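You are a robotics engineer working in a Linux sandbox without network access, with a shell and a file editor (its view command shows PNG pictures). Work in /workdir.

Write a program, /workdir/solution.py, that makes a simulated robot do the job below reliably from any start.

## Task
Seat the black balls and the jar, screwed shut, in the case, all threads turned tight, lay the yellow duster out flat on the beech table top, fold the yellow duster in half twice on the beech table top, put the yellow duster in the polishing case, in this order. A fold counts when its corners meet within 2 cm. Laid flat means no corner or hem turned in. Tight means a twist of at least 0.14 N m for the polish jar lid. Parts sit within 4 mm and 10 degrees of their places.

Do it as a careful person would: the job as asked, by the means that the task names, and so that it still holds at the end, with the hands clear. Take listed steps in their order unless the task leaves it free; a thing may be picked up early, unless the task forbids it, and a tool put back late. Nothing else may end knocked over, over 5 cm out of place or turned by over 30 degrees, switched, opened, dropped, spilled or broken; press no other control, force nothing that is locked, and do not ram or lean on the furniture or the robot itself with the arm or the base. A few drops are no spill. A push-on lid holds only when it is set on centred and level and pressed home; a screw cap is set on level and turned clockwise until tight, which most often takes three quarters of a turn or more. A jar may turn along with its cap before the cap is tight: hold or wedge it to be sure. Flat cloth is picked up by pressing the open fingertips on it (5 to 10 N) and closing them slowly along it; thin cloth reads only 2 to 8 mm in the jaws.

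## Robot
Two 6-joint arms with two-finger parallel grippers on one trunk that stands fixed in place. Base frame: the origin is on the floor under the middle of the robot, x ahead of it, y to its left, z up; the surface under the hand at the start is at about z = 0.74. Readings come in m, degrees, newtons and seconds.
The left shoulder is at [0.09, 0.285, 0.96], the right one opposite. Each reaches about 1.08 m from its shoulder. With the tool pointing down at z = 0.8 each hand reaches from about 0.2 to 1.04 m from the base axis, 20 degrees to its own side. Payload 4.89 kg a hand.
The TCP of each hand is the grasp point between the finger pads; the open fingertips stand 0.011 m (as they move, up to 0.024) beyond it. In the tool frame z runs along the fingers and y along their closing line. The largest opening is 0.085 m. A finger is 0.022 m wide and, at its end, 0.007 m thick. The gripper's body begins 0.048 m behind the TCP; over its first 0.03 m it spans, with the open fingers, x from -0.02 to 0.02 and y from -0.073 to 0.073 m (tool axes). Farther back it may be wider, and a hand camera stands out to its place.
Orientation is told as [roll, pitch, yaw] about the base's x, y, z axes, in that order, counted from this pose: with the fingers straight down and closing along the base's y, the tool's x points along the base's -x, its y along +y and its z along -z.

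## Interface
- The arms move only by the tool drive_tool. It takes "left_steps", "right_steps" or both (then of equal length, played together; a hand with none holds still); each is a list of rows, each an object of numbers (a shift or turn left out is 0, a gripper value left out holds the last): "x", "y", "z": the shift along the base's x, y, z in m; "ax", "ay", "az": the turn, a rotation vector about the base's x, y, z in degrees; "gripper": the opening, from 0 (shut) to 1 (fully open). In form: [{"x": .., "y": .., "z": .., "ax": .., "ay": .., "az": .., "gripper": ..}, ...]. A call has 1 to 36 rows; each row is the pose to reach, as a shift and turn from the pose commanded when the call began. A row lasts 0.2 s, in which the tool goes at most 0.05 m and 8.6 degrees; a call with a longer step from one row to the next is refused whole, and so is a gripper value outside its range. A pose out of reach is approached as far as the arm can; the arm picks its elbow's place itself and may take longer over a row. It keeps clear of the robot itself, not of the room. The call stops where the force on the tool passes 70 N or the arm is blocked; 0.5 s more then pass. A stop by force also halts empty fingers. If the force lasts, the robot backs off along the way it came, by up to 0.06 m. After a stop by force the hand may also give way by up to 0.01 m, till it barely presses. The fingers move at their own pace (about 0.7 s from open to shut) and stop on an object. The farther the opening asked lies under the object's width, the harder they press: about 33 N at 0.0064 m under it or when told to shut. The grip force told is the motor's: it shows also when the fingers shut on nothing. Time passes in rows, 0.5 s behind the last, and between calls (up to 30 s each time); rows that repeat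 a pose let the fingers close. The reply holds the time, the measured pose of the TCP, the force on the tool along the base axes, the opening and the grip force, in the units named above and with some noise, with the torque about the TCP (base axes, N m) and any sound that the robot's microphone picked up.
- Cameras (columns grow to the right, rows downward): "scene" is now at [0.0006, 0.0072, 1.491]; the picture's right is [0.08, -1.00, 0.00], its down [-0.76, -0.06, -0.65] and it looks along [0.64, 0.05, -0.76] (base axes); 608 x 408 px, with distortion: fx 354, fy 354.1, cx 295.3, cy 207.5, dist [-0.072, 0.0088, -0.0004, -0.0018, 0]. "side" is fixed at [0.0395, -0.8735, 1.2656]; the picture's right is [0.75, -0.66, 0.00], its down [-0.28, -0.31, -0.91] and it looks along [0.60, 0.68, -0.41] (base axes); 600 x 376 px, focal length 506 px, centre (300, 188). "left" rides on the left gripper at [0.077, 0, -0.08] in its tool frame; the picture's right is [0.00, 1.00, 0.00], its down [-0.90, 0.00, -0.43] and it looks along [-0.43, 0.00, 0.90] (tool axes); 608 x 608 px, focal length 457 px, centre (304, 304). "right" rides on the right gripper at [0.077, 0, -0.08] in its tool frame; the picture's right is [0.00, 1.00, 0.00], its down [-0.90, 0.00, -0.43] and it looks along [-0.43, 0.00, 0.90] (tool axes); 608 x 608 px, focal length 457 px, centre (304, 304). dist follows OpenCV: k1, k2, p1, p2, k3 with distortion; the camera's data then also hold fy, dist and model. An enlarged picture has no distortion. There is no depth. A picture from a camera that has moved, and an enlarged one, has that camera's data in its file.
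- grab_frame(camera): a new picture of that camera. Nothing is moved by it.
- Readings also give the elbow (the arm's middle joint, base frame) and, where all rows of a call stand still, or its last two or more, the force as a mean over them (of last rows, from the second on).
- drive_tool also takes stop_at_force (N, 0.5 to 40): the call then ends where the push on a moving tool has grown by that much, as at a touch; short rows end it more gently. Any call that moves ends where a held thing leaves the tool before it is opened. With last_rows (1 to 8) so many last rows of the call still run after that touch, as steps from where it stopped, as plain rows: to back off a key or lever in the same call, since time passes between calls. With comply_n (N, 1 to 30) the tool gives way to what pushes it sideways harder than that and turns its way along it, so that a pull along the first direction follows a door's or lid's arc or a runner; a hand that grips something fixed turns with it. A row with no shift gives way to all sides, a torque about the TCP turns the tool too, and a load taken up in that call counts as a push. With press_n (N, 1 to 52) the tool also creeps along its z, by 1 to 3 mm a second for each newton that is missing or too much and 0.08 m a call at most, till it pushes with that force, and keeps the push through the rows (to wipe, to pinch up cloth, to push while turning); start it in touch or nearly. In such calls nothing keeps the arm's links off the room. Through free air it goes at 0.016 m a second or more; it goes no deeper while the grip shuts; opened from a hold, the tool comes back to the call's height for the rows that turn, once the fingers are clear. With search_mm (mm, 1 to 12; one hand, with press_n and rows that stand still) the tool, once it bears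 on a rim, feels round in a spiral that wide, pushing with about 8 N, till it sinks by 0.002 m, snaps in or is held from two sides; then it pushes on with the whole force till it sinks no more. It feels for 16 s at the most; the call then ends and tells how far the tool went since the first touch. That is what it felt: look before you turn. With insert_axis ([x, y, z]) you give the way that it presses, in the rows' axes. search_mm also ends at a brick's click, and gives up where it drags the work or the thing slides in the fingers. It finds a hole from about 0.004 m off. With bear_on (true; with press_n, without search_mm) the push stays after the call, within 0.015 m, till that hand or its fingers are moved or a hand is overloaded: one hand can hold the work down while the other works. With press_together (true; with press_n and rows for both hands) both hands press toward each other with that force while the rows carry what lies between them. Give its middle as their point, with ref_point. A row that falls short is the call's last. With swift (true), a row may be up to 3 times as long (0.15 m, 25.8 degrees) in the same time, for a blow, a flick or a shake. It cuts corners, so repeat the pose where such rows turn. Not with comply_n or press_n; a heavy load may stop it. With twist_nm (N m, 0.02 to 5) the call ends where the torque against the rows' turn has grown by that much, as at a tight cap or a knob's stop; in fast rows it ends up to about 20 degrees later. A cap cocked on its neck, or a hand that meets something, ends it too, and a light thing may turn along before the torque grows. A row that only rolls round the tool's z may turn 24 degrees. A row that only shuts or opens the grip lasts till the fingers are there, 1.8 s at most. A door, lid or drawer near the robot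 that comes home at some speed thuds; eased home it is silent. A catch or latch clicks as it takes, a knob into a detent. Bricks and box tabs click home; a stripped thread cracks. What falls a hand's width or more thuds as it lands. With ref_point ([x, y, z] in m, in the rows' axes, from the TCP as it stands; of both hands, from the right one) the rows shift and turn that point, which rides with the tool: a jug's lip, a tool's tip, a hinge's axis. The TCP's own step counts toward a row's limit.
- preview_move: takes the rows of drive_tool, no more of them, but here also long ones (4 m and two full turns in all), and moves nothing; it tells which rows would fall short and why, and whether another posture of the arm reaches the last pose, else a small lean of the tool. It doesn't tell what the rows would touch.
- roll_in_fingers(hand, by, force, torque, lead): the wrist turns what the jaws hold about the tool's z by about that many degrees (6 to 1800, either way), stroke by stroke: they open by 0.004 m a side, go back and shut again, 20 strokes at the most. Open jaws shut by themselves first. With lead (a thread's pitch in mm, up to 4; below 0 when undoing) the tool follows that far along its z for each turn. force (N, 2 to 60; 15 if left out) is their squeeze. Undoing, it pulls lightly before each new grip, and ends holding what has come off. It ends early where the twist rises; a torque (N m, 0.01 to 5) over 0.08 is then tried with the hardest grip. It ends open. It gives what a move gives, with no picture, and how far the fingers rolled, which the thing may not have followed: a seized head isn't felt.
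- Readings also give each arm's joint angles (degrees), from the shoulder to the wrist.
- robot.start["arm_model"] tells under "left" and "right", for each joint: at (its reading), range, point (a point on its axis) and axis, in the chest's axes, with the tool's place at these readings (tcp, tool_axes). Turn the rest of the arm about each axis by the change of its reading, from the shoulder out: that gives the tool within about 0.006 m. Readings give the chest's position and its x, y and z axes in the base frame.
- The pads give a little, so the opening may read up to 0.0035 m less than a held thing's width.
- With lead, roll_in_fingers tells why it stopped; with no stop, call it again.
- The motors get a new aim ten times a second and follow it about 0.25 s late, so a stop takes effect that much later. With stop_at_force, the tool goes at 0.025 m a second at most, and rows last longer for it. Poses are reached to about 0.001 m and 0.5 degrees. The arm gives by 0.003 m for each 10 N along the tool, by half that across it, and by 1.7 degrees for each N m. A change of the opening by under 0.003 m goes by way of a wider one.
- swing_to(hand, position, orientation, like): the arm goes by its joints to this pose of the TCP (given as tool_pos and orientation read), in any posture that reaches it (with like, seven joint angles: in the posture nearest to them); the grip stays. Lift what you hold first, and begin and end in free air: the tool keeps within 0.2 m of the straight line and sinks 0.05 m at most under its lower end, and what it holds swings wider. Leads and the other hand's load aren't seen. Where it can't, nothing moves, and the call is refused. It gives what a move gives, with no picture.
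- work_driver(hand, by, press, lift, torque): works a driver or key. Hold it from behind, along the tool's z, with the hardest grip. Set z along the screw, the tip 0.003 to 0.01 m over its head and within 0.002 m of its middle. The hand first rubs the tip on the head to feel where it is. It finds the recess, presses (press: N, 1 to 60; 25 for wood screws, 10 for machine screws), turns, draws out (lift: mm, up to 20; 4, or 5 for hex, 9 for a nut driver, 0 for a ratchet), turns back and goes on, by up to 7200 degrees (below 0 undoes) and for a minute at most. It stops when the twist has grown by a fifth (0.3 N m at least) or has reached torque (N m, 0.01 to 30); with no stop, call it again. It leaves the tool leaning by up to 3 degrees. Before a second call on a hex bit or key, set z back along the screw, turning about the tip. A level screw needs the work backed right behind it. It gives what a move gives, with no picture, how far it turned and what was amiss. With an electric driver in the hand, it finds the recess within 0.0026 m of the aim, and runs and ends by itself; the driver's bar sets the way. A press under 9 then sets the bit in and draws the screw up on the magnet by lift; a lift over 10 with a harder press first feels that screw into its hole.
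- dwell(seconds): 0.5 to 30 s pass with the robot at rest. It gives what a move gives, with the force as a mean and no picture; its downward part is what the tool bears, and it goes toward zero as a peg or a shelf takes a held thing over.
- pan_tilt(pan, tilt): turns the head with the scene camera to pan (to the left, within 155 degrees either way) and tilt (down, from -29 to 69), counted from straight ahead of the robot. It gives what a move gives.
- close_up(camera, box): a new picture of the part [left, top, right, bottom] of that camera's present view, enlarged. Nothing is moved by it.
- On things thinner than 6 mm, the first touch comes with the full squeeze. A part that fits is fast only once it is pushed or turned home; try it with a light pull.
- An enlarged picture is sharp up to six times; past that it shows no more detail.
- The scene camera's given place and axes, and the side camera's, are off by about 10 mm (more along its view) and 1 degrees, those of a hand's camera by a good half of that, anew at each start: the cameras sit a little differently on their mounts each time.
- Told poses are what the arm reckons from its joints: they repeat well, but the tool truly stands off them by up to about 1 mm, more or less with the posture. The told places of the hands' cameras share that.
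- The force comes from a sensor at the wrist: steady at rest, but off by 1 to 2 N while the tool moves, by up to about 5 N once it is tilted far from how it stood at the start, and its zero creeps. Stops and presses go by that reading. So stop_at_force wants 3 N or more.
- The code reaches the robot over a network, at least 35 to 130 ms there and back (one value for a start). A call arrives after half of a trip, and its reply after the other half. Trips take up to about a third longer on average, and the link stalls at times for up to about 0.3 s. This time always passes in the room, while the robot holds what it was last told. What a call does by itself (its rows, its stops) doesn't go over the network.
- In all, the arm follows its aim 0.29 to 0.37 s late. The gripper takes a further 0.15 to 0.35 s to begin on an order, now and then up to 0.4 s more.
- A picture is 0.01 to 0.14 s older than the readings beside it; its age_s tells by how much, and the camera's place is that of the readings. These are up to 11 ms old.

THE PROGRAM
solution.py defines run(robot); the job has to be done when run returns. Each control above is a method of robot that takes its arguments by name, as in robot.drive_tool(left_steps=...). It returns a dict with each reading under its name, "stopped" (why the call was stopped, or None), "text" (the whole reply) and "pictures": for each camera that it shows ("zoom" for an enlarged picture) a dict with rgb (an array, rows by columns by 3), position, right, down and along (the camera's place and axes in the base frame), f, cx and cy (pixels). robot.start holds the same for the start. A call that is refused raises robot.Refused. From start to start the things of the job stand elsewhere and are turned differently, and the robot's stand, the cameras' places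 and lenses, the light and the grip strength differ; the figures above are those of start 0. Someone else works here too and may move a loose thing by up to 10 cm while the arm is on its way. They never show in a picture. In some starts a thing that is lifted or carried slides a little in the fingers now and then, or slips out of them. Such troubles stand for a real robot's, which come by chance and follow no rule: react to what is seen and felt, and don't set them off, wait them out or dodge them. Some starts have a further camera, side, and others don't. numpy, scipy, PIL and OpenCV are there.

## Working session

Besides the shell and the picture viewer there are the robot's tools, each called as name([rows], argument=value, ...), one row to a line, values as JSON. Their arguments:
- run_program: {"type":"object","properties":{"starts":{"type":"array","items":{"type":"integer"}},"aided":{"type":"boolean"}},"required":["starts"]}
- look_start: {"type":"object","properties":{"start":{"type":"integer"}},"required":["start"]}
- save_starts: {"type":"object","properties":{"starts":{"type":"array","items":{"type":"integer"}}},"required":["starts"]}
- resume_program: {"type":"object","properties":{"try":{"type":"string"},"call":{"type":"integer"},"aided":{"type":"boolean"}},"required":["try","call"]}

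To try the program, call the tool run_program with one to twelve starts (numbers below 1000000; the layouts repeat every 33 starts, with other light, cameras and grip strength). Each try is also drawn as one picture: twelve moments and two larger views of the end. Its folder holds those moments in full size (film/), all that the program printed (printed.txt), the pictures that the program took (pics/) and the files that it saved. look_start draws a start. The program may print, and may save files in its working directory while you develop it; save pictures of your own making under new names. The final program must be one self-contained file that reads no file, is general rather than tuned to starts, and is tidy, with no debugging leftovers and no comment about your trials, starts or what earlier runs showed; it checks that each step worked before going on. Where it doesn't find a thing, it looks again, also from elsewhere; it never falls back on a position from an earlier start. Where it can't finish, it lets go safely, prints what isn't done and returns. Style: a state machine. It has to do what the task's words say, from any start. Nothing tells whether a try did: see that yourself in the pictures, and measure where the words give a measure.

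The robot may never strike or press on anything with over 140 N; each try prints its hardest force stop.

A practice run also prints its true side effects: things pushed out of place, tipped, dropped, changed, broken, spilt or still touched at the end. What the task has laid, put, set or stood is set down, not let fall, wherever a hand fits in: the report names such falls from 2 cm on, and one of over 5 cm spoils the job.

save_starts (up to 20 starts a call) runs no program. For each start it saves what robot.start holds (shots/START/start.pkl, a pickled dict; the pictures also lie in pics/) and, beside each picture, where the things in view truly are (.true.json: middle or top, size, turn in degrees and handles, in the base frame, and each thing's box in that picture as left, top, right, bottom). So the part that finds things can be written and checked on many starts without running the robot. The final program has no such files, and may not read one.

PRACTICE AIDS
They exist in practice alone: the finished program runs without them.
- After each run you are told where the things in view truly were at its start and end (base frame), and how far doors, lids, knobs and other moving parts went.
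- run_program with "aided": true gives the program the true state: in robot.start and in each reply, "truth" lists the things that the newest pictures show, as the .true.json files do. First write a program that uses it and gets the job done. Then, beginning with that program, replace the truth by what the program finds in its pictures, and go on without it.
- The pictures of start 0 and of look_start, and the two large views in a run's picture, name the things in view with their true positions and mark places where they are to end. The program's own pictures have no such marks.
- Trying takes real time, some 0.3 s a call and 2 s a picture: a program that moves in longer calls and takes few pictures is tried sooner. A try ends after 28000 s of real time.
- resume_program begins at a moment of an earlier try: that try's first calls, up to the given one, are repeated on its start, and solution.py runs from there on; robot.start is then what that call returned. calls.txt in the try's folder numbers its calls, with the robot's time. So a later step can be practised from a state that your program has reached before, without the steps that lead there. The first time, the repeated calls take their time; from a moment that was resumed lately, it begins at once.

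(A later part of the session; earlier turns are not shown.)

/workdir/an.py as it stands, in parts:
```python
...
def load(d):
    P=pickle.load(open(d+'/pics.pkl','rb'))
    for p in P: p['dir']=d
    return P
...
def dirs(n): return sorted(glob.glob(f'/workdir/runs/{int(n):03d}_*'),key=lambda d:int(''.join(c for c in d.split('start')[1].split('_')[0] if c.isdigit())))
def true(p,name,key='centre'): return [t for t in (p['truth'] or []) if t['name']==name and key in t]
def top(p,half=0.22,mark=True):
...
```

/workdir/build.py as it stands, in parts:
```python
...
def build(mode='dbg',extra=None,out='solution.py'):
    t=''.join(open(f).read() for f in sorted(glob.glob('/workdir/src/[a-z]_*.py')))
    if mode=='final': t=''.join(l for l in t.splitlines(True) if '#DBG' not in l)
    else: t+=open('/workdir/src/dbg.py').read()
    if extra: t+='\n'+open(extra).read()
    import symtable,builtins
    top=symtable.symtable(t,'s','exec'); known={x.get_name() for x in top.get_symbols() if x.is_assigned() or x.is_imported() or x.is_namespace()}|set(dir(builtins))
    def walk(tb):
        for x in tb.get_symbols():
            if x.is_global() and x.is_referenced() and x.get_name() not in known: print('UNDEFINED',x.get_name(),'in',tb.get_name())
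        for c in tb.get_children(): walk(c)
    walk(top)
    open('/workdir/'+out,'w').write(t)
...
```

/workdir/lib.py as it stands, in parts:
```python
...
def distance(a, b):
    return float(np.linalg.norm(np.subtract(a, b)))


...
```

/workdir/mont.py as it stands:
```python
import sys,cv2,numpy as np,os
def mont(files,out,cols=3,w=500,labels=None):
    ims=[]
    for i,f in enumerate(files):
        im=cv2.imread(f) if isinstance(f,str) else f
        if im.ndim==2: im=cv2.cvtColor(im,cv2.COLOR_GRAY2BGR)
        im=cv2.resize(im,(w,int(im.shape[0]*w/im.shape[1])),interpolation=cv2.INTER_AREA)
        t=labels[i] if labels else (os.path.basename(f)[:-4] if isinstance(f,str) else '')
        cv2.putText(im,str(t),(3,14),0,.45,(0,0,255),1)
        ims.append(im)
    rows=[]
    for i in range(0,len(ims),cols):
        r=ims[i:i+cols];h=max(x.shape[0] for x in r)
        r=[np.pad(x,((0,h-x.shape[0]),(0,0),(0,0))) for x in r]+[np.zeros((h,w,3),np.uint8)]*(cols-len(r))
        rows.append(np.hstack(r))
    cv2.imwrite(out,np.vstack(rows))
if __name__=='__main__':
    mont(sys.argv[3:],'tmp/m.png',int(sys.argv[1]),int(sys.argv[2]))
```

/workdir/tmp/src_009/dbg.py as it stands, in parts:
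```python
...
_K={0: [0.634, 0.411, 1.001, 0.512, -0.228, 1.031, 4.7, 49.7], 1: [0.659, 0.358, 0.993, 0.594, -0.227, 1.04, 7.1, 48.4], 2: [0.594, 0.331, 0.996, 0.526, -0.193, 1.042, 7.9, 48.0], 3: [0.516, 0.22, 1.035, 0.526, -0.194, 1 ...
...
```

run_program(starts=[33,34,35,36,37,38,39,40,41,42,44,78], aided=true)

```text
start 33: the program ran to its end; ended at 549 s after 272 calls; force stops 0; side effects: none; picture: runs/018_start33/film.png
truly, at the start (base frame, m): polish jar middle [0.613, -0.04, 0.763], turned 111.0 degrees; black ball middle [0.502, -0.427, 0.746], turned -173.0 degrees; black ball middle [0.483, -0.158, 0.746], turned -74.0 degrees; polish jar lid middle [0.529, -0.025, 0.746], turned -83.0 degrees; yellow duster middle [0.62, 0.368, 0.761], its own corners [[0.603, 0.38, 0.742], [0.622, 0.272, 0.741], [0.582, 0.434, 0.767], [0.62, 0.468, 0.741]], 19% lying open; beech table top top [0.743, 0.08, 0.74], turned 90.0 degrees; polishing case top [0.679, -0.235, 0.745], turned -90.0 degrees; polishing case middle [0.713, -0.235, 0.75], turned -90.0 degrees; ball rest middle [0.517, -0.318, 0.744], turned 0.0 degrees; light switch rocker middle [1.034, 0.55, 1.143], turned to 7.0 degrees (shut -7.0, open 7.0)
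truly, at the end (base frame, m): polish jar middle [0.806, -0.234, 0.767], turned 88.0 degrees; black ball middle [0.502, -0.427, 0.746], turned -173.0 degrees; black ball middle [0.483, -0.158, 0.746], turned -74.0 degrees; polish jar lid middle [0.806, -0.234, 0.788], turned 155.0 degrees; yellow duster middle [0.669, -0.19, 0.756], its own corners [[0.566, -0.1, 0.75], [0.685, -0.254, 0.746], [0.583, -0.226, 0.746], [0.569, -0.178, 0.759]], 34% lying open; beech table top top [0.743, 0.08, 0.74], turned 90.0 degrees; polishing case top [0.68, -0.234, 0.745], turned -90.0 degrees; polishing case middle [0.714, -0.234, 0.75], turned -90.0 degrees; ball rest middle [0.517, -0.318, 0.744], turned 0.0 degrees
truly, parts that move: light switch rocker turns from -7 (shut) to 7 (open) degrees: 7 at the start, 7 to 7 on the way, 7 at the end
stopped in row 12 (right hand): the held thing left the tool; the comm

start 34: the program ran to its end; ended at 556 s after 261 calls; force stops 0; side effects: none; picture: runs/018_start34/film.png
truly, at the start (base frame, m): polish jar middle [0.503, -0.173, 0.763], turned -91.0 degrees; black ball middle [0.511, -0.238, 0.751], turned -99.0 degrees; black ball middle [0.538, -0.333, 0.746], turned 11.0 degrees; polish jar lid middle [0.586, -0.031, 0.746], turned 66.0 degrees; yellow duster middle [0.674, 0.459, 0.762], its own corners [[0.671, 0.469, 0.741], [0.635, 0.357, 0.741], [0.63, 0.455, 0.789], [0.727, 0.56, 0.74]], 23% lying open; beech table top top [0.743, 0.08, 0.74], turned 90.0 degrees; polishing case top [0.679, -0.235, 0.745], turned -90.0 degrees; ball rest middle [0.507, -0.258, 0.744], turned -13.0 degrees; polishing case middle [0.713, -0.235, 0.75], turned -90.0 degrees
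truly, at the end (base frame, m): polish jar middle [0.806, -0.236, 0.767], turned -152.0 degrees; black ball middle [0.511, -0.238, 0.751], turned -99.0 degrees; black ball middle [0.538, -0.333, 0.746], turned 11.0 degrees; polish jar lid middle [0.806, -0.236, 0.788], turned -57.0 degrees; yellow duster middle [0.649, 0.163, 0.746], its own corners [[0.555, 0.029, 0.741], [0.544, 0.259, 0.75], [0.715, 0.295, 0.749], [0.796, 0.049, 0.741]], 75% lying open; beech table top top [0.743, 0.08, 0.74], turned 90.0 degrees; polishing case top [0.68, -0.236, 0.745], turned -90.0 degrees; ball rest middle [0.507, -0.258, 0.744], turned -13.0 degrees; polishing case middle [0.714, -0.236, 0.75], turned -90.0 degrees

start 35: the program ran to its end; ended at 668 s after 304 calls; force stops 0; side effects: none; picture: runs/018_start35/film.png
truly, at the start (base frame, m): polish jar middle [0.652, 0.035, 0.763], turned -136.0 degrees; black ball middle [0.548, -0.361, 0.746], turned 118.0 degrees; black ball middle [0.534, -0.095, 0.746], turned 177.0 degrees; polish jar lid middle [0.577, -0.164, 0.746], turned -103.0 degrees; yellow duster middle [0.786, 0.461, 0.76], its own corners [[0.778, 0.459, 0.741], [0.811, 0.34, 0.751], [0.754, 0.451, 0.801], [0.797, 0.588, 0.741]], 24% lying open; beech table top top [0.793, 0.13, 0.74], turned 90.0 degrees; polishing case top [0.729, -0.185, 0.745], turned -90.0 degrees; polishing case middle [0.763, -0.185, 0.75], turned -90.0 degrees; ball rest middle [0.567, -0.268, 0.744], turned 0.0 degrees
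truly, at the end (base frame, m): polish jar middle [0.853, -0.185, 0.767], turned -152.0 degrees; black ball middle [0.548, -0.361, 0.746], turned 118.0 degrees; black ball middle [0.534, -0.095, 0.746], turned 177.0 degrees; polish jar lid middle [0.853, -0.185, 0.788], turned 151.0 degrees; yellow duster middle [0.666, 0.124, 0.742], its own corners [[0.57, -0.012, 0.751], [0.541, 0.261, 0.741], [0.814, 0.246, 0.758], [0.763, -0.002, 0.742]], 86% lying open; beech table top top [0.793, 0.13, 0.74], turned 90.0 degrees; polishing case top [0.727, -0.185, 0.745], turned -90.0 degrees; ball rest middle [0.567, -0.268, 0.744], turned 0.0 degrees; polishing case middle [0.761, -0.185, 0.75], turned -90.0 degrees
truly, parts that move: light switch rocker turns from -7 (shut) to 7 (open) degrees: 7 at the start, 7 to 7 on the way, 7 at the end
the jar is no longer where it was seen

start 36: the program crashed; ended at 0 s after 0 calls; force stops 0; side effects: none; picture: runs/018_start36/film.png
truly, at the start (base frame, m): polish jar middle [0.606, -0.455, 0.763], turned -111.0 degrees; black ball middle [0.71, -0.464, 0.746], turned 165.0 degrees; black ball middle [0.658, -0.037, 0.746], turned -55.0 degrees; polish jar lid middle [0.723, -0.019, 0.746], turned -124.0 degrees; yellow duster middle [0.77, 0.311, 0.76], its own corners [[0.752, 0.31, 0.745], [0.776, 0.208, 0.742], [0.724, 0.309, 0.802], [0.814, 0.446, 0.743]], 19% lying open; beech table top top [0.843, 0.03, 0.74], turned 90.0 degrees; polishing case top [0.779, -0.285, 0.745], turned -90.0 degrees; ball rest middle [0.617, -0.368, 0.744], turned 0.0 degrees
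truly, at the end (base frame, m): polish jar middle [0.606, -0.455, 0.763], turned -111.0 degrees; black ball middle [0.71, -0.464, 0.746], turned 165.0 degrees; black ball middle [0.658, -0.037, 0.746], turned -55.0 degrees; polish jar lid middle [0.723, -0.019, 0.746], turned -124.0 degrees; yellow duster middle [0.77, 0.311, 0.76], its own corners [[0.752, 0.31, 0.745], [0.776, 0.208, 0.742], [0.724, 0.309, 0.802], [0.814, 0.446, 0.743]], 19% lying open; beech table top top [0.843, 0.03, 0.74], turned 90.0 degrees; polishing case top [0.779, -0.285, 0.745], turned -90.0 degrees; ball rest middle [0.617, -0.368, 0.744], turned 0.0 degrees
Traceback (most recent call last):
  File "solution.py", line 1353, in run
    v=dict(zip((0,1,2,3,4,5,6,7,8,9,11,12),'EEC EES EMC EMS eEC eES eMC eMS MEC MES MMC MMS'.split()))[S]; DBG.log('VARIANT',v,S)
      ~~~~~~~~~~~~~~~~~~~~~~~~~~~~~~~~~~~~~~~~~~~~~~~~~~~~~~~~~~~~~~~~~~~~~~~~~~~~~~~~~~~~~~~~~~~~~~~~^^^
KeyError: 28

start 37: the program crashed; ended at 0 s after 0 calls; force stops 0; side effects: none; picture: runs/018_start37/film.png
truly, at the start (base frame, m): polish jar middle [0.598, -0.414, 0.763], turned -132.0 degrees; black ball middle [0.524, -0.089, 0.746], turned 78.0 degrees; black ball middle [0.668, -0.42, 0.746], turned 67.0 degrees; polish jar lid middle [0.566, -0.218, 0.746], turned -69.0 degrees; yellow duster middle [0.774, 0.408, 0.76], its own corners [[0.772, 0.415, 0.741], [0.726, 0.313, 0.741], [0.751, 0.429, 0.785], [0.846, 0.535, 0.741]], 23% lying open; beech table top top [0.793, 0.08, 0.74], turned 90.0 degrees; polishing case top [0.729, -0.235, 0.745], turned -90.0 degrees; polishing case middle [0.763, -0.235, 0.75], turned -90.0 degrees; ball rest middle [0.567, -0.318, 0.744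], turned 0.0 degrees
truly, at the end (base frame, m): polish jar middle [0.598, -0.414, 0.763], turned -132.0 degrees; black ball middle [0.524, -0.089, 0.746], turned 78.0 degrees; black ball middle [0.668, -0.42, 0.746], turned 67.0 degrees; polish jar lid middle [0.566, -0.218, 0.746], turned -69.0 degrees; yellow duster middle [0.774, 0.408, 0.76], its own corners [[0.772, 0.415, 0.741], [0.726, 0.313, 0.741], [0.751, 0.429, 0.785], [0.846, 0.535, 0.741]], 23% lying open; beech table top top [0.793, 0.08, 0.74], turned 90.0 degrees; polishing case top [0.729, -0.235, 0.745], turned -90.0 degrees; polishing case middle [0.763, -0.235, 0.75], turned -90.0 degrees; ball rest middle [0.567, -0.318, 0.744], turned 0.0 degrees
Traceback (most recent call last):
  File "solution.py", line 1353, in run
    v=dict(zip((0,1,2,3,4,5,6,7,8,9,11,12),'EEC EES EMC EMS eEC eES eMC eMS MEC MES MMC MMS'.split()))[S]; DBG.log('VARIANT',v,S)
      ~~~~~~~~~~~~~~~~~~~~~~~~~~~~~~~~~~~~~~~~~~~~~~~~~~~~~~~~~~~~~~~~~~~~~~~~~~~~~~~~~~~~~~~~~~~~~~~~^^^
KeyError: 14

start 38: the program crashed; ended at 0 s after 0 calls; force stops 0; side effects: none; picture: runs/018_start38/film.png
truly, at the start (base frame, m): polish jar middle [0.555, -0.135, 0.763], turned -41.0 degrees; black ball middle [0.523, -0.209, 0.746], turned 161.0 degrees; black ball middle [0.672, -0.328, 0.746], turned 93.0 degrees; polish jar lid middle [0.56, 0.071, 0.746], turned -54.0 degrees; yellow duster middle [0.658, 0.503, 0.754], its own corners [[0.678, 0.506, 0.741], [0.683, 0.415, 0.741], [0.608, 0.519, 0.754], [0.66, 0.635, 0.741]], 22% lying open; beech table top top [0.793, 0.13, 0.74], turned 90.0 degrees; polishing case top [0.729, -0.185, 0.745], turned -90.0 degrees; ball rest middle [0.567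, -0.268, 0.744], turned 0.0 degrees; polishing case middle [0.763, -0.185, 0.75], turned -90.0 degrees
truly, at the end (base frame, m): polish jar middle [0.555, -0.135, 0.763], turned -41.0 degrees; black ball middle [0.523, -0.209, 0.746], turned 161.0 degrees; black ball middle [0.672, -0.328, 0.746], turned 93.0 degrees; polish jar lid middle [0.56, 0.071, 0.746], turned -54.0 degrees; yellow duster middle [0.658, 0.503, 0.754], its own corners [[0.678, 0.506, 0.741], [0.683, 0.415, 0.741], [0.608, 0.519, 0.754], [0.66, 0.635, 0.741]], 22% lying open; beech table top top [0.793, 0.13, 0.74], turned 90.0 degrees; polishing case top [0.729, -0.185, 0.745], turned -90.0 degrees; ball rest middle [0.567, -0.268, 0.744], turned 0.0 degrees; polishing case middle [0.763, -0.185, 0.75], turned -90.0 degrees
Traceback (most recent call last):
  File "solution.py", line 1353, in run
    v=dict(zip((0,1,2,3,4,5,6,7,8,9,11,12),'EEC EES EMC EMS eEC eES eMC eMS MEC MES MMC MMS'.split()))[S]; DBG.log('VARIANT',v,S)
      ~~~~~~~~~~~~~~~~~~~~~~~~~~~~~~~~~~~~~~~~~~~~~~~~~~~~~~~~~~~~~~~~~~~~~~~~~~~~~~~~~~~~~~~~~~~~~~~~^^^
KeyError: 26

start 39: the program ran to its end; ended at 654 s after 306 calls; force stops 0; side effects: none; picture: runs/018_start39/film.png
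truly, at the start (base frame, m): polish jar middle [0.471, -0.128, 0.763], turned -101.0 degrees; black ball middle [0.476, -0.289, 0.746], turned 142.0 degrees; polish jar lid middle [0.5, -0.565, 0.746], turned 164.0 degrees; yellow duster middle [0.647, 0.259, 0.761], its own corners [[0.683, 0.241, 0.741], [0.658, 0.166, 0.741], [0.585, 0.265, 0.764], [0.681, 0.401, 0.741]], 23% lying open; beech table top top [0.693, -0.02, 0.74], turned 90.0 degrees; polishing case top [0.629, -0.335, 0.745], turned -90.0 degrees; polishing case middle [0.663, -0.335, 0.75], turned -90.0 degrees; ball rest middle [0.467, -0.418, 0.744], turned 0.0 degrees
truly, at the end (base frame, m): polish jar middle [0.756, -0.335, 0.767], turned -152.0 degrees; black ball middle [0.476, -0.289, 0.746], turned 142.0 degrees; black ball middle [0.468, -0.212, 0.746], turned -122.0 degrees; polish jar lid middle [0.756, -0.335, 0.788], turned 162.0 degrees; yellow duster middle [0.623, -0.349, 0.761], its own corners [[0.642, -0.26, 0.748], [0.676, -0.358, 0.746], [0.569, -0.32, 0.75], [0.63, -0.277, 0.75]], 20% lying open; beech table top top [0.693, -0.02, 0.74], turned 90.0 degrees; polishing case top [0.63, -0.335, 0.745], turned -90.0 degrees; ball rest middle [0.467, -0.418, 0.744], turned 0.0 degrees; polishing case middle [0.664, -0.335, 0.75], turned -90.0 degrees
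truly, parts that move: light switch rocker turns from -7 (shut) to 7 (open) degrees: 7 at the start, 7 to 7 on the way, 7 at the end

start 40: the program crashed; ended at 0 s after 0 calls; force stops 0; side effects: none; picture: runs/018_start40/film.png
truly, at the start (base frame, m): polish jar middle [0.464, -0.13, 0.762], turned 63.0 degrees; black ball middle [0.507, -0.438, 0.746], turned -16.0 degrees; black ball middle [0.533, -0.221, 0.746], turned 129.0 degrees; polish jar lid middle [0.666, -0.063, 0.746], turned 150.0 degrees; yellow duster middle [0.69, 0.392, 0.757], its own corners [[0.688, 0.4, 0.741], [0.64, 0.299, 0.742], [0.712, 0.32, 0.741], [0.771, 0.489, 0.741]], 28% lying open; beech table top top [0.743, 0.03, 0.74], turned 90.0 degrees; polishing case top [0.679, -0.285, 0.745], turned -90.0 degrees; polishing case middle [0.713, -0.285, 0.75], turned -90.0 degrees; ball rest middle [0.517, -0.368, 0.744], turned 0.0 degrees; light switch rocker middle [1.034, 0.5, 1.143], turned to 7.0 degrees (shut -7.0, open 7.0)
truly, at the end (base frame, m): polish jar middle [0.464, -0.13, 0.762], turned 63.0 degrees; black ball middle [0.507, -0.438, 0.746], turned -16.0 degrees; black ball middle [0.533, -0.221, 0.746], turned 129.0 degrees; polish jar lid middle [0.666, -0.063, 0.746], turned 150.0 degrees; yellow duster middle [0.69, 0.392, 0.757], its own corners [[0.688, 0.4, 0.741], [0.64, 0.299, 0.742], [0.712, 0.32, 0.741], [0.771, 0.489, 0.741]], 28% lying open; beech table top top [0.743, 0.03, 0.74], turned 90.0 degrees; polishing case top [0.679, -0.285, 0.745], turned -90.0 degrees; polishing case middle [0.713, -0.285, 0.75], turned -90.0 degrees; ball rest middle [0.517, -0.368, 0.744], turned 0.0 degrees; light switch rocker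 middle [1.034, 0.5, 1.143], turned to 7.0 degrees (shut -7.0, open 7.0)
truly, parts that move: light switch rocker turns from -7 (shut) to 7 (open) degrees: 7 at the start, 7 to 7 on the way, 7 at the end
Traceback (most recent call last):
  File "solution.py", line 1353, in run
    v=dict(zip((0,1,2,3,4,5,6,7,8,9,11,12),'EEC EES EMC EMS eEC eES eMC eMS MEC MES MMC MMS'.split()))[S]; DBG.log('VARIANT',v,S)
      ~~~~~~~~~~~~~~~~~~~~~~~~~~~~~~~~~~~~~~~~~~~~~~~~~~~~~~~~~~~~~~~~~~~~~~~~~~~~~~~~~~~~~~~~~~~~~~~~^^^
KeyError: 19

start 41: the program crashed; ended at 0 s after 0 calls; force stops 0; side effects: none; picture: runs/018_start41/film.png
truly, at the start (base frame, m): polish jar middle [0.677, -0.093, 0.763], turned -7.0 degrees; black ball middle [0.662, -0.535, 0.746], turned -171.0 degrees; black ball middle [0.652, 0.005, 0.746], turned -167.0 degrees; polish jar lid middle [0.631, -0.274, 0.746], turned -70.0 degrees; yellow duster middle [0.831, 0.384, 0.757], its own corners [[0.848, 0.395, 0.74], [0.814, 0.295, 0.741], [0.789, 0.41, 0.747], [0.83, 0.508, 0.741]], 21% lying open; beech table top top [0.843, 0.03, 0.74], turned 90.0 degrees; polishing case top [0.779, -0.285, 0.745], turned -90.0 degrees; ball rest middle [0.617, -0.368, 0.744], turned 0.0 degrees; polishing case middle [0.813, -0.285, 0.75], turned -90.0 degrees
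truly, at the end (base frame, m): polish jar middle [0.677, -0.093, 0.763], turned -7.0 degrees; black ball middle [0.662, -0.535, 0.746], turned -171.0 degrees; black ball middle [0.652, 0.005, 0.746], turned -167.0 degrees; polish jar lid middle [0.631, -0.274, 0.746], turned -70.0 degrees; yellow duster middle [0.831, 0.384, 0.757], its own corners [[0.848, 0.395, 0.74], [0.814, 0.295, 0.741], [0.789, 0.41, 0.747], [0.83, 0.508, 0.741]], 21% lying open; beech table top top [0.843, 0.03, 0.74], turned 90.0 degrees; polishing case top [0.779, -0.285, 0.745], turned -90.0 degrees; ball rest middle [0.617, -0.368, 0.744], turned 0.0 degrees; polishing case middle [0.813, -0.285, 0.75], turned -90.0 degrees
Traceback (most recent call last):
  File "solution.py", line 1353, in run
    v=dict(zip((0,1,2,3,4,5,6,7,8,9,11,12),'EEC EES EMC EMS eEC eES eMC eMS MEC MES MMC MMS'.split()))[S]; DBG.log('VARIANT',v,S)
      ~~~~~~~~~~~~~~~~~~~~~~~~~~~~~~~~~~~~~~~~~~~~~~~~~~~~~~~~~~~~~~~~~~~~~~~~~~~~~~~~~~~~~~~~~~~~~~~~^^^
KeyError: 22

start 42: the program ran to its end; ended at 611 s after 281 calls; force stops 0; side effects: none; picture: runs/018_start42/film.png
truly, at the start (base frame, m): polish jar middle [0.52, -0.039, 0.763], turned -142.0 degrees; black ball middle [0.553, -0.45, 0.746], turned -70.0 degrees; black ball middle [0.497, -0.233, 0.746], turned 177.0 degrees; polish jar lid middle [0.487, -0.127, 0.746], turned 172.0 degrees; yellow duster middle [0.693, 0.479, 0.753], its own corners [[0.721, 0.483, 0.741], [0.749, 0.377, 0.742], [0.618, 0.484, 0.742], [0.691, 0.62, 0.741]], 24% lying open; beech table top top [0.743, 0.08, 0.74], turned 90.0 degrees; polishing case top [0.679, -0.235, 0.745], turned -90.0 degrees; polishing case middle [0.713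, -0.235, 0.75], turned -90.0 degrees; ball rest middle [0.517, -0.318, 0.744], turned 0.0 degrees
truly, at the end (base frame, m): polish jar middle [0.805, -0.234, 0.767], turned -152.0 degrees; black ball middle [0.553, -0.45, 0.746], turned -70.0 degrees; black ball middle [0.497, -0.233, 0.746], turned 177.0 degrees; polish jar lid middle [0.805, -0.234, 0.788], turned 66.0 degrees; yellow duster middle [0.588, 0.148, 0.745], its own corners [[0.686, 0.069, 0.741], [0.581, 0.267, 0.744], [0.708, 0.234, 0.741], [0.595, -0.024, 0.746]], 51% lying open; beech table top top [0.743, 0.08, 0.74], turned 90.0 degrees; polishing case top [0.679, -0.234, 0.745], turned -90.0 degrees; ball rest middle [0.517, -0.318, 0.744], turned 0.0 degrees; polishing case middle [0.713, -0.234, 0.75], turned -90.0 degrees
truly, parts that move: light switch rocker turns from -7 (shut) to 7 (open) degrees: 7 at the start, 7 to 7 on the way, 7 at the end

start 44: the program crashed; ended at 0 s after 0 calls; force stops 0; side effects: none; picture: runs/018_start44/film.png
truly, at the start (base frame, m): polish jar middle [0.616, -0.112, 0.763], turned -168.0 degrees; black ball middle [0.707, -0.429, 0.746], turned 105.0 degrees; black ball middle [0.528, -0.492, 0.746], turned 84.0 degrees; polish jar lid middle [0.506, -0.157, 0.746], turned 79.0 degrees; yellow duster middle [0.645, 0.368, 0.762], its own corners [[0.639, 0.385, 0.741], [0.628, 0.271, 0.741], [0.617, 0.367, 0.775], [0.66, 0.478, 0.741]], 20% lying open; beech table top top [0.743, 0.03, 0.74], turned 90.0 degrees; polishing case top [0.679, -0.285, 0.745], turned -90.0 degrees; ball rest middle [0.517, -0.368, 0.744], turned 0.0 degrees; polishing case middle [0.713, -0.285, 0.75], turned -90.0 degrees
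truly, at the end (base frame, m): polish jar middle [0.616, -0.112, 0.763], turned -168.0 degrees; black ball middle [0.707, -0.429, 0.746], turned 105.0 degrees; black ball middle [0.528, -0.492, 0.746], turned 84.0 degrees; polish jar lid middle [0.506, -0.157, 0.746], turned 79.0 degrees; yellow duster middle [0.645, 0.368, 0.762], its own corners [[0.639, 0.385, 0.741], [0.628, 0.271, 0.741], [0.617, 0.367, 0.775], [0.66, 0.478, 0.741]], 20% lying open; beech table top top [0.743, 0.03, 0.74], turned 90.0 degrees; polishing case top [0.679, -0.285, 0.745], turned -90.0 degrees; ball rest middle [0.517, -0.368, 0.744], turned 0.0 degrees; polishing case middle [0.713, -0.285, 0.75], turned -90.0 degrees
Traceback (most recent call last):
  File "solution.py", line 1353, in run
    v=dict(zip((0,1,2,3,4,5,6,7,8,9,11,12),'EEC EES EMC EMS eEC eES eMC eMS MEC MES MMC MMS'.split()))[S]; DBG.log('VARIANT',v,S)
      ~~~~~~~~~~~~~~~~~~~~~~~~~~~~~~~~~~~~~~~~~~~~~~~~~~~~~~~~~~~~~~~~~~~~~~~~~~~~~~~~~~~~~~~~~~~~~~~~^^^
KeyError: 21

start 78: the program ran to its end; ended at 504 s after 238 calls; force stops 0; side effects: none; picture: runs/018_start78/film.png
truly, at the start (base frame, m): polish jar middle [0.708, -0.464, 0.763], turned -115.0 degrees; black ball middle [0.599, -0.207, 0.746], turned -95.0 degrees; black ball middle [0.578, -0.326, 0.751], turned -79.0 degrees; polish jar lid middle [0.672, -0.104, 0.746], turned -151.0 degrees; yellow duster middle [0.776, 0.351, 0.762], its own corners [[0.786, 0.357, 0.74], [0.767, 0.25, 0.742], [0.723, 0.362, 0.765], [0.825, 0.466, 0.741]], 23% lying open; beech table top top [0.793, 0.03, 0.74], turned 90.0 degrees; polishing case top [0.729, -0.285, 0.745], turned -90.0 degrees; ball rest middle [0.571,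 -0.306, 0.744], turned 23.0 degrees; polishing case middle [0.763, -0.285, 0.75], turned -90.0 degrees
truly, at the end (base frame, m): polish jar middle [0.856, -0.284, 0.767], turned -92.0 degrees; black ball middle [0.599, -0.207, 0.746], turned -95.0 degrees; black ball middle [0.578, -0.326, 0.751], turned -79.0 degrees; polish jar lid middle [0.856, -0.284, 0.788], turned 105.0 degrees; yellow duster middle [0.734, -0.285, 0.754], its own corners [[0.794, -0.354, 0.746], [0.799, -0.319, 0.761], [0.819, -0.336, 0.753], [0.785, -0.342, 0.745]], 22% lying open; beech table top top [0.793, 0.03, 0.74], turned 90.0 degrees; polishing case top [0.73, -0.284, 0.745], turned -90.0 degrees; polishing case middle [0.764, -0.284, 0.75], turned -90.0 degrees; ball rest middle [0.571, -0.306, 0.744], turned 23.0 degrees
truly, parts that move: light switch rocker turns from -7 (shut) to 7 (open) degrees: 7 at the start, 7 to 7 on the way, 7 at the end
```

```bash
cd /workdir; python3 - <<'E'
import json,glob,re
K={}
for s in range(33):
    T=json.load(open(glob.glob(f'shots/{s}/pics/*scene.true.json')[0])); T=T if isinstance(T,list) else T.get('things',T)
    K[s]=[t['centre'][:2] for t in T if t['name']=='yellow duster'][0]+[(t.get('centre') or t['top'])[:2] for t in T if t['name']=='beech table top'][0]
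s=open('src/dbg.py').read()
s=re.sub(r'_K=.*\n','_K='+repr(K)+'\n',s)
s=re.sub(r"    st=robot.start; return min.*\n","    T=robot.start['truth']; q=[t['centre'][:2] for t in T if t['name']=='yellow duster'][0]+[(t.get('centre') or t['top'])[:2] for t in T if t['name']=='beech table top'][0]\n    return min(_K,key=lambda k:distance(_K[k],q))\n",s)
open('src/dbg.py','w').write(s)
E
cat >> an.py <<'E'
def num(d): return d.split('start')[1]
def gaps(K):
    D=cdist(K,K)*1000; return round(min(max(D[0,1],D[2,3]),max(D[0,3],D[1,2]))),round(D.max())
def steps(n,keep=lambda s:True,cols=12,w=150,half=0.2,sel=None):
    ims=[];lab=[]
    for d in dirs(n):
        if not os.path.exists(d+'/pics.pkl') or sel and int(num(d)) not in sel: continue
        P=[p for p in load(d) if 'step' in p and keep(p['step'])]
        r=[top(p,half) for p in P];l=[]
        for p in P:
            t=true(p,'yellow duster'); l.append(f"{num(d)} {p['step']} "+(f"{t[0]['lies_open']} "+('' if p['step'][0]=='s' else str(gaps(t[0]['own_corners'])[t[0]['lies_open']<.38])) if t else ''))
        k=-len(r)%cols;ims+=r+[np.zeros((10,10,3),'u1')]*k;lab+=l+['']*k
    mont(ims,'tmp/m.png',cols,w,lab)
E
python3 - <<'E'
from an import *
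steps(18,cols=11,w=170)
E
grep -h -E "VARIANT|SETBACK" runs/018*/log.txt | cut -c1-130
```

```text
#0 t0.0 VARIANT EEC 0
#54 t82.4 SETBACK stopped in row 12 (right hand): the held thing left the tool; the commanded pose is now the measured one
#0 t0.0 VARIANT eMS 7
#239 t505.7 SETBACK the right hand has no hold of the duster
#0 t0.0 VARIANT EES 1
#51 t85.7 SETBACK the jar is no longer where it was seen
#0 t0.0 VARIANT eMC 6
#0 t0.0 VARIANT EEC 0
#148 t289.7 SETBACK the left hand has no hold of the duster
#222 t468.4 SETBACK stopped in row 17 (right hand): the held thing left the tool; the commanded pose is now the measured one
#0 t0.0 VARIANT MMS 12
```

View /workdir/tmp/m.png

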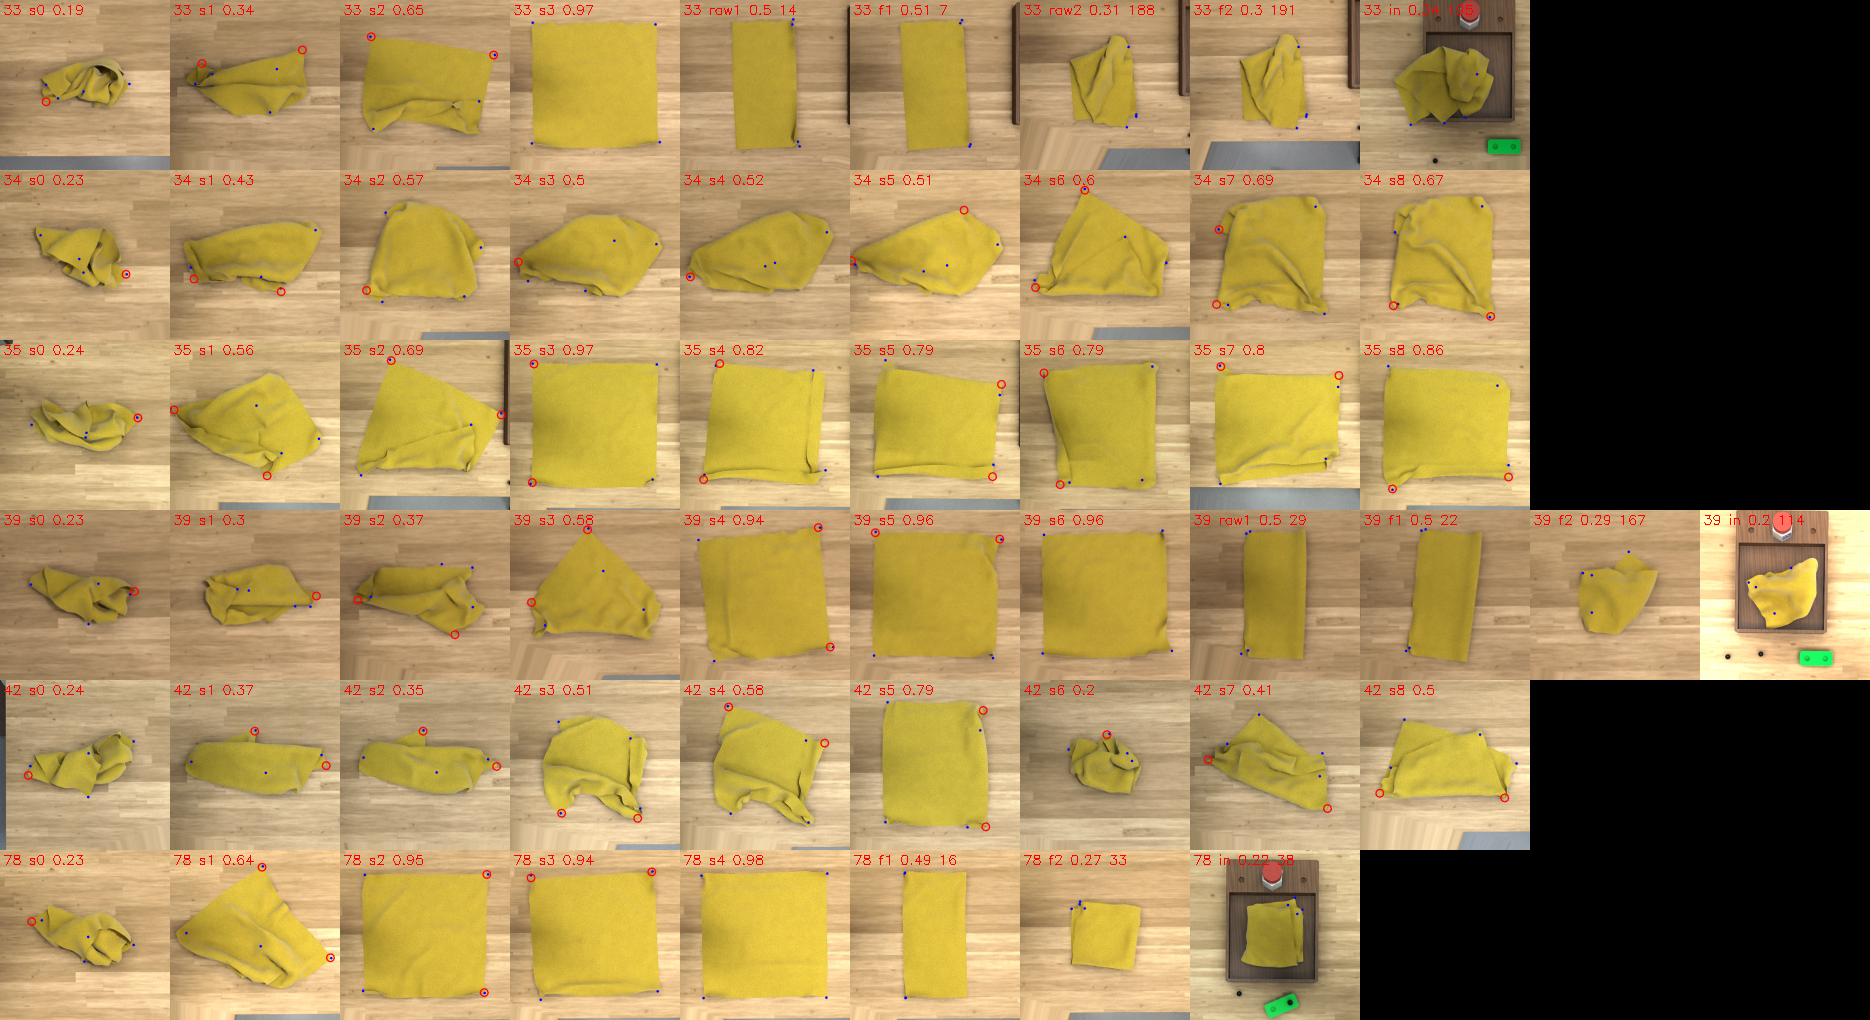

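```bash
cd /workdir; python3 - <<'E'
from an import *
ims=[];lab=[]
for s in(33,39,78):
    P=load(f'runs/018_start{s}');i0=max(i for i,p in enumerate(P) if p.get('step','').startswith('s'))
    for p in P[i0+1:]:
        if p['tag']=='duster':
            if s==78: ims.append(top(p,0.16 if p['step']=='f1' else 0.11))
            else: continue
        elif p['tag'] in('pinched','laid'): ims.append(cv2.imdecode(p['pic']['rgb'],1)[200:,100:508,::-1].copy())
        else: continue
        lab.append(f"{s} {p['n']} {p['tag']}")
mont(ims,'tmp/m.png',8,230,lab)
E
for s in 33 39 78; do echo $s; grep -E "TRUE|: 12, 'press_n" runs/018_start$s/log.txt | tail -9 | cut -c1-200; done
```

```text
33
#228 t451.2   . drive_tool {'right_steps': 12, 'press_n': 9} r [0.7907, 0.0593, 0.7648] [93.7, 0.5, 0.5] w 0.0021 g 16.8000 F [3.1, -0.2, 9.1] Tz -0.0100 
#232 t457.6 TRUE laid [[0.528, -0.029, 0.745], [0.691, -0.012, 0.743], [0.512, 0.008, 0.759], [0.533, -0.03, 0.745]] open 0.2900 top 0.7850 {}
#238 t471.1 TRUE seen [[0.528, -0.03, 0.743], [0.691, -0.012, 0.743], [0.503, -0.008, 0.741], [0.533, -0.03, 0.743]] open 0.3100 top 0.7860 {}
#244 t488.5   . drive_tool {'right_steps': 12, 'press_n': 4} r [0.5409, 0.0437, 0.7626] [93.1, 0.3, 0.2] w 0.0508 g 0.3000 F [1.9, -0.4, 3.5] Tz 0.0100 
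#250 t501.2 TRUE seen [[0.51, -0.031, 0.743], [0.674, -0.013, 0.743], [0.483, -0.01, 0.741], [0.515, -0.032, 0.743]] open 0.3000 top 0.7840 {}
#255 t520.1   . drive_tool {'left_steps': 12, 'press_n': 9} l [0.5922, 0.0467, 0.7667] [-86.1, 0.6, 0.2] w 0.0056 g 2.4000 F [0.5, 0.5, 9.1] Tz -0.0100 
#259 t527.5 TRUE laid [[0.561, -0.094, 0.747], [0.668, -0.256, 0.745], [0.607, -0.239, 0.746], [0.562, -0.181, 0.761]] open 0.3200 top 0.7810 {}
#261 t532.4   . drive_tool {'left_steps': 12, 'press_n': 3} l [0.6791, -0.2327, 0.7701] [-90.3, 0.1, -0.2] w 0.0623 g 0.1000 F [-0.8, 0.3, 0.8] Tz 0.0100 
#272 t549.0 TRUE seen [[0.566, -0.1, 0.75], [0.685, -0.254, 0.746], [0.583, -0.226, 0.746], [0.569, -0.178, 0.759]] open 0.3400 top 0.7830 {}
39
#262 t550.5   . drive_tool {'left_steps': 12, 'right_steps': 12, 'press_n': 4} l [0.5107, 0.1703, 0.7625] [1.4, 0.1, 0.0] w 0.0499 g 0.0000 F [1.4, 0.3, 1.1] Tz 0.0100 r [0.766, 0.1759, 0.7622] [1.6, 
#268 t562.6 TRUE seen [[0.782, 0.192, 0.741], [0.785, 0.182, 0.741], [0.499, 0.228, 0.743], [0.505, 0.217, 0.761]] open 0.5000 top 0.7610 {}
#274 t585.1   . drive_tool {'right_steps': 12, 'press_n': 9} r [0.6301, 0.1379, 0.766] [83.7, 0.1, -0.2] w 0.0064 g 21.7000 F [-1.8, 1.2, 8.5] Tz -0.0100 
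#278 t595.1 TRUE laid [[0.682, 0.201, 0.741], [0.732, 0.093, 0.741], [0.59, 0.18, 0.742], [0.678, 0.18, 0.741]] open 0.2800 top 0.7780 {}
#284 t608.2 TRUE seen [[0.683, 0.201, 0.741], [0.733, 0.093, 0.741], [0.59, 0.18, 0.742], [0.678, 0.18, 0.741]] open 0.2900 top 0.7770 {}
#290 t627.3   . drive_tool {'right_steps': 12, 'press_n': 9} r [0.6389, 0.1363, 0.7667] [56.4, 0.2, -0.1] w 0.0048 g 44.0000 F [0.5, -1.2, 10.3] Tz 0.0100 
#294 t636.4 TRUE laid [[0.641, -0.266, 0.762], [0.663, -0.355, 0.746], [0.577, -0.325, 0.749], [0.624, -0.275, 0.764]] open 0.1500 top 0.8010 {}
#296 t642.0   . drive_tool {'right_steps': 12, 'press_n': 3} r [0.6297, -0.333, 0.7696] [89.0, 0.0, 0.1] w 0.0625 g 0.1000 F [0.5, 0.4, 1.0] Tz 0.0200 
#306 t654.0 TRUE seen [[0.642, -0.26, 0.748], [0.676, -0.358, 0.746], [0.569, -0.32, 0.75], [0.63, -0.277, 0.75]] open 0.2000 top 0.7950 {}
78
#188 t393.6   . drive_tool {'right_steps': 12, 'left_steps': 12, 'press_n': 9} l [0.5698, 0.0913, 0.7658] [1.3, 0.2, 0.2] w 0.0028 g 4.4000 F [1.5, 0.3, 8.8] Tz -0.0100 r [0.8283, 0.0959, 0.7661] [1.6
#194 t403.1 TRUE laid [[0.846, 0.146, 0.741], [0.836, 0.145, 0.754], [0.551, 0.143, 0.751], [0.552, 0.143, 0.75]] open 0.4900 top 0.7620 {}
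#200 t415.5 TRUE seen [[0.846, 0.146, 0.741], [0.836, 0.146, 0.754], [0.551, 0.144, 0.75], [0.552, 0.143, 0.749]] open 0.4900 top 0.7570 {}
#206 t438.0   . drive_tool {'right_steps': 12, 'press_n': 9} r [0.6999, 0.0763, 0.7658] [90.6, -0.0, 0.1] w 0.0048 g 3.1000 F [-1.3, 1.1, 9.7] Tz 0.0100 
#210 t447.2 TRUE laid [[0.764, 0.125, 0.741], [0.751, 0.126, 0.757], [0.744, 0.145, 0.749], [0.748, 0.114, 0.74]] open 0.2700 top 0.7620 {}
#216 t460.6 TRUE seen [[0.764, 0.125, 0.741], [0.751, 0.126, 0.758], [0.744, 0.145, 0.749], [0.748, 0.114, 0.74]] open 0.2700 top 0.7620 {}
#222 t479.4   . drive_tool {'right_steps': 12, 'press_n': 9} r [0.6416, 0.0736, 0.7672] [84.8, 0.4, -0.2] w 0.0039 g 21.8000 F [-1.9, -0.5, 9.8] Tz 0.0200 
#227 t491.5 TRUE laid [[0.797, -0.361, 0.746], [0.801, -0.325, 0.76], [0.82, -0.341, 0.753], [0.787, -0.348, 0.745]] open 0.2200 top 0.7760 {}
#238 t504.2 TRUE seen [[0.794, -0.354, 0.746], [0.799, -0.319, 0.761], [0.819, -0.336, 0.753], [0.785, -0.342, 0.745]] open 0.2200 top 0.7760 {}
```

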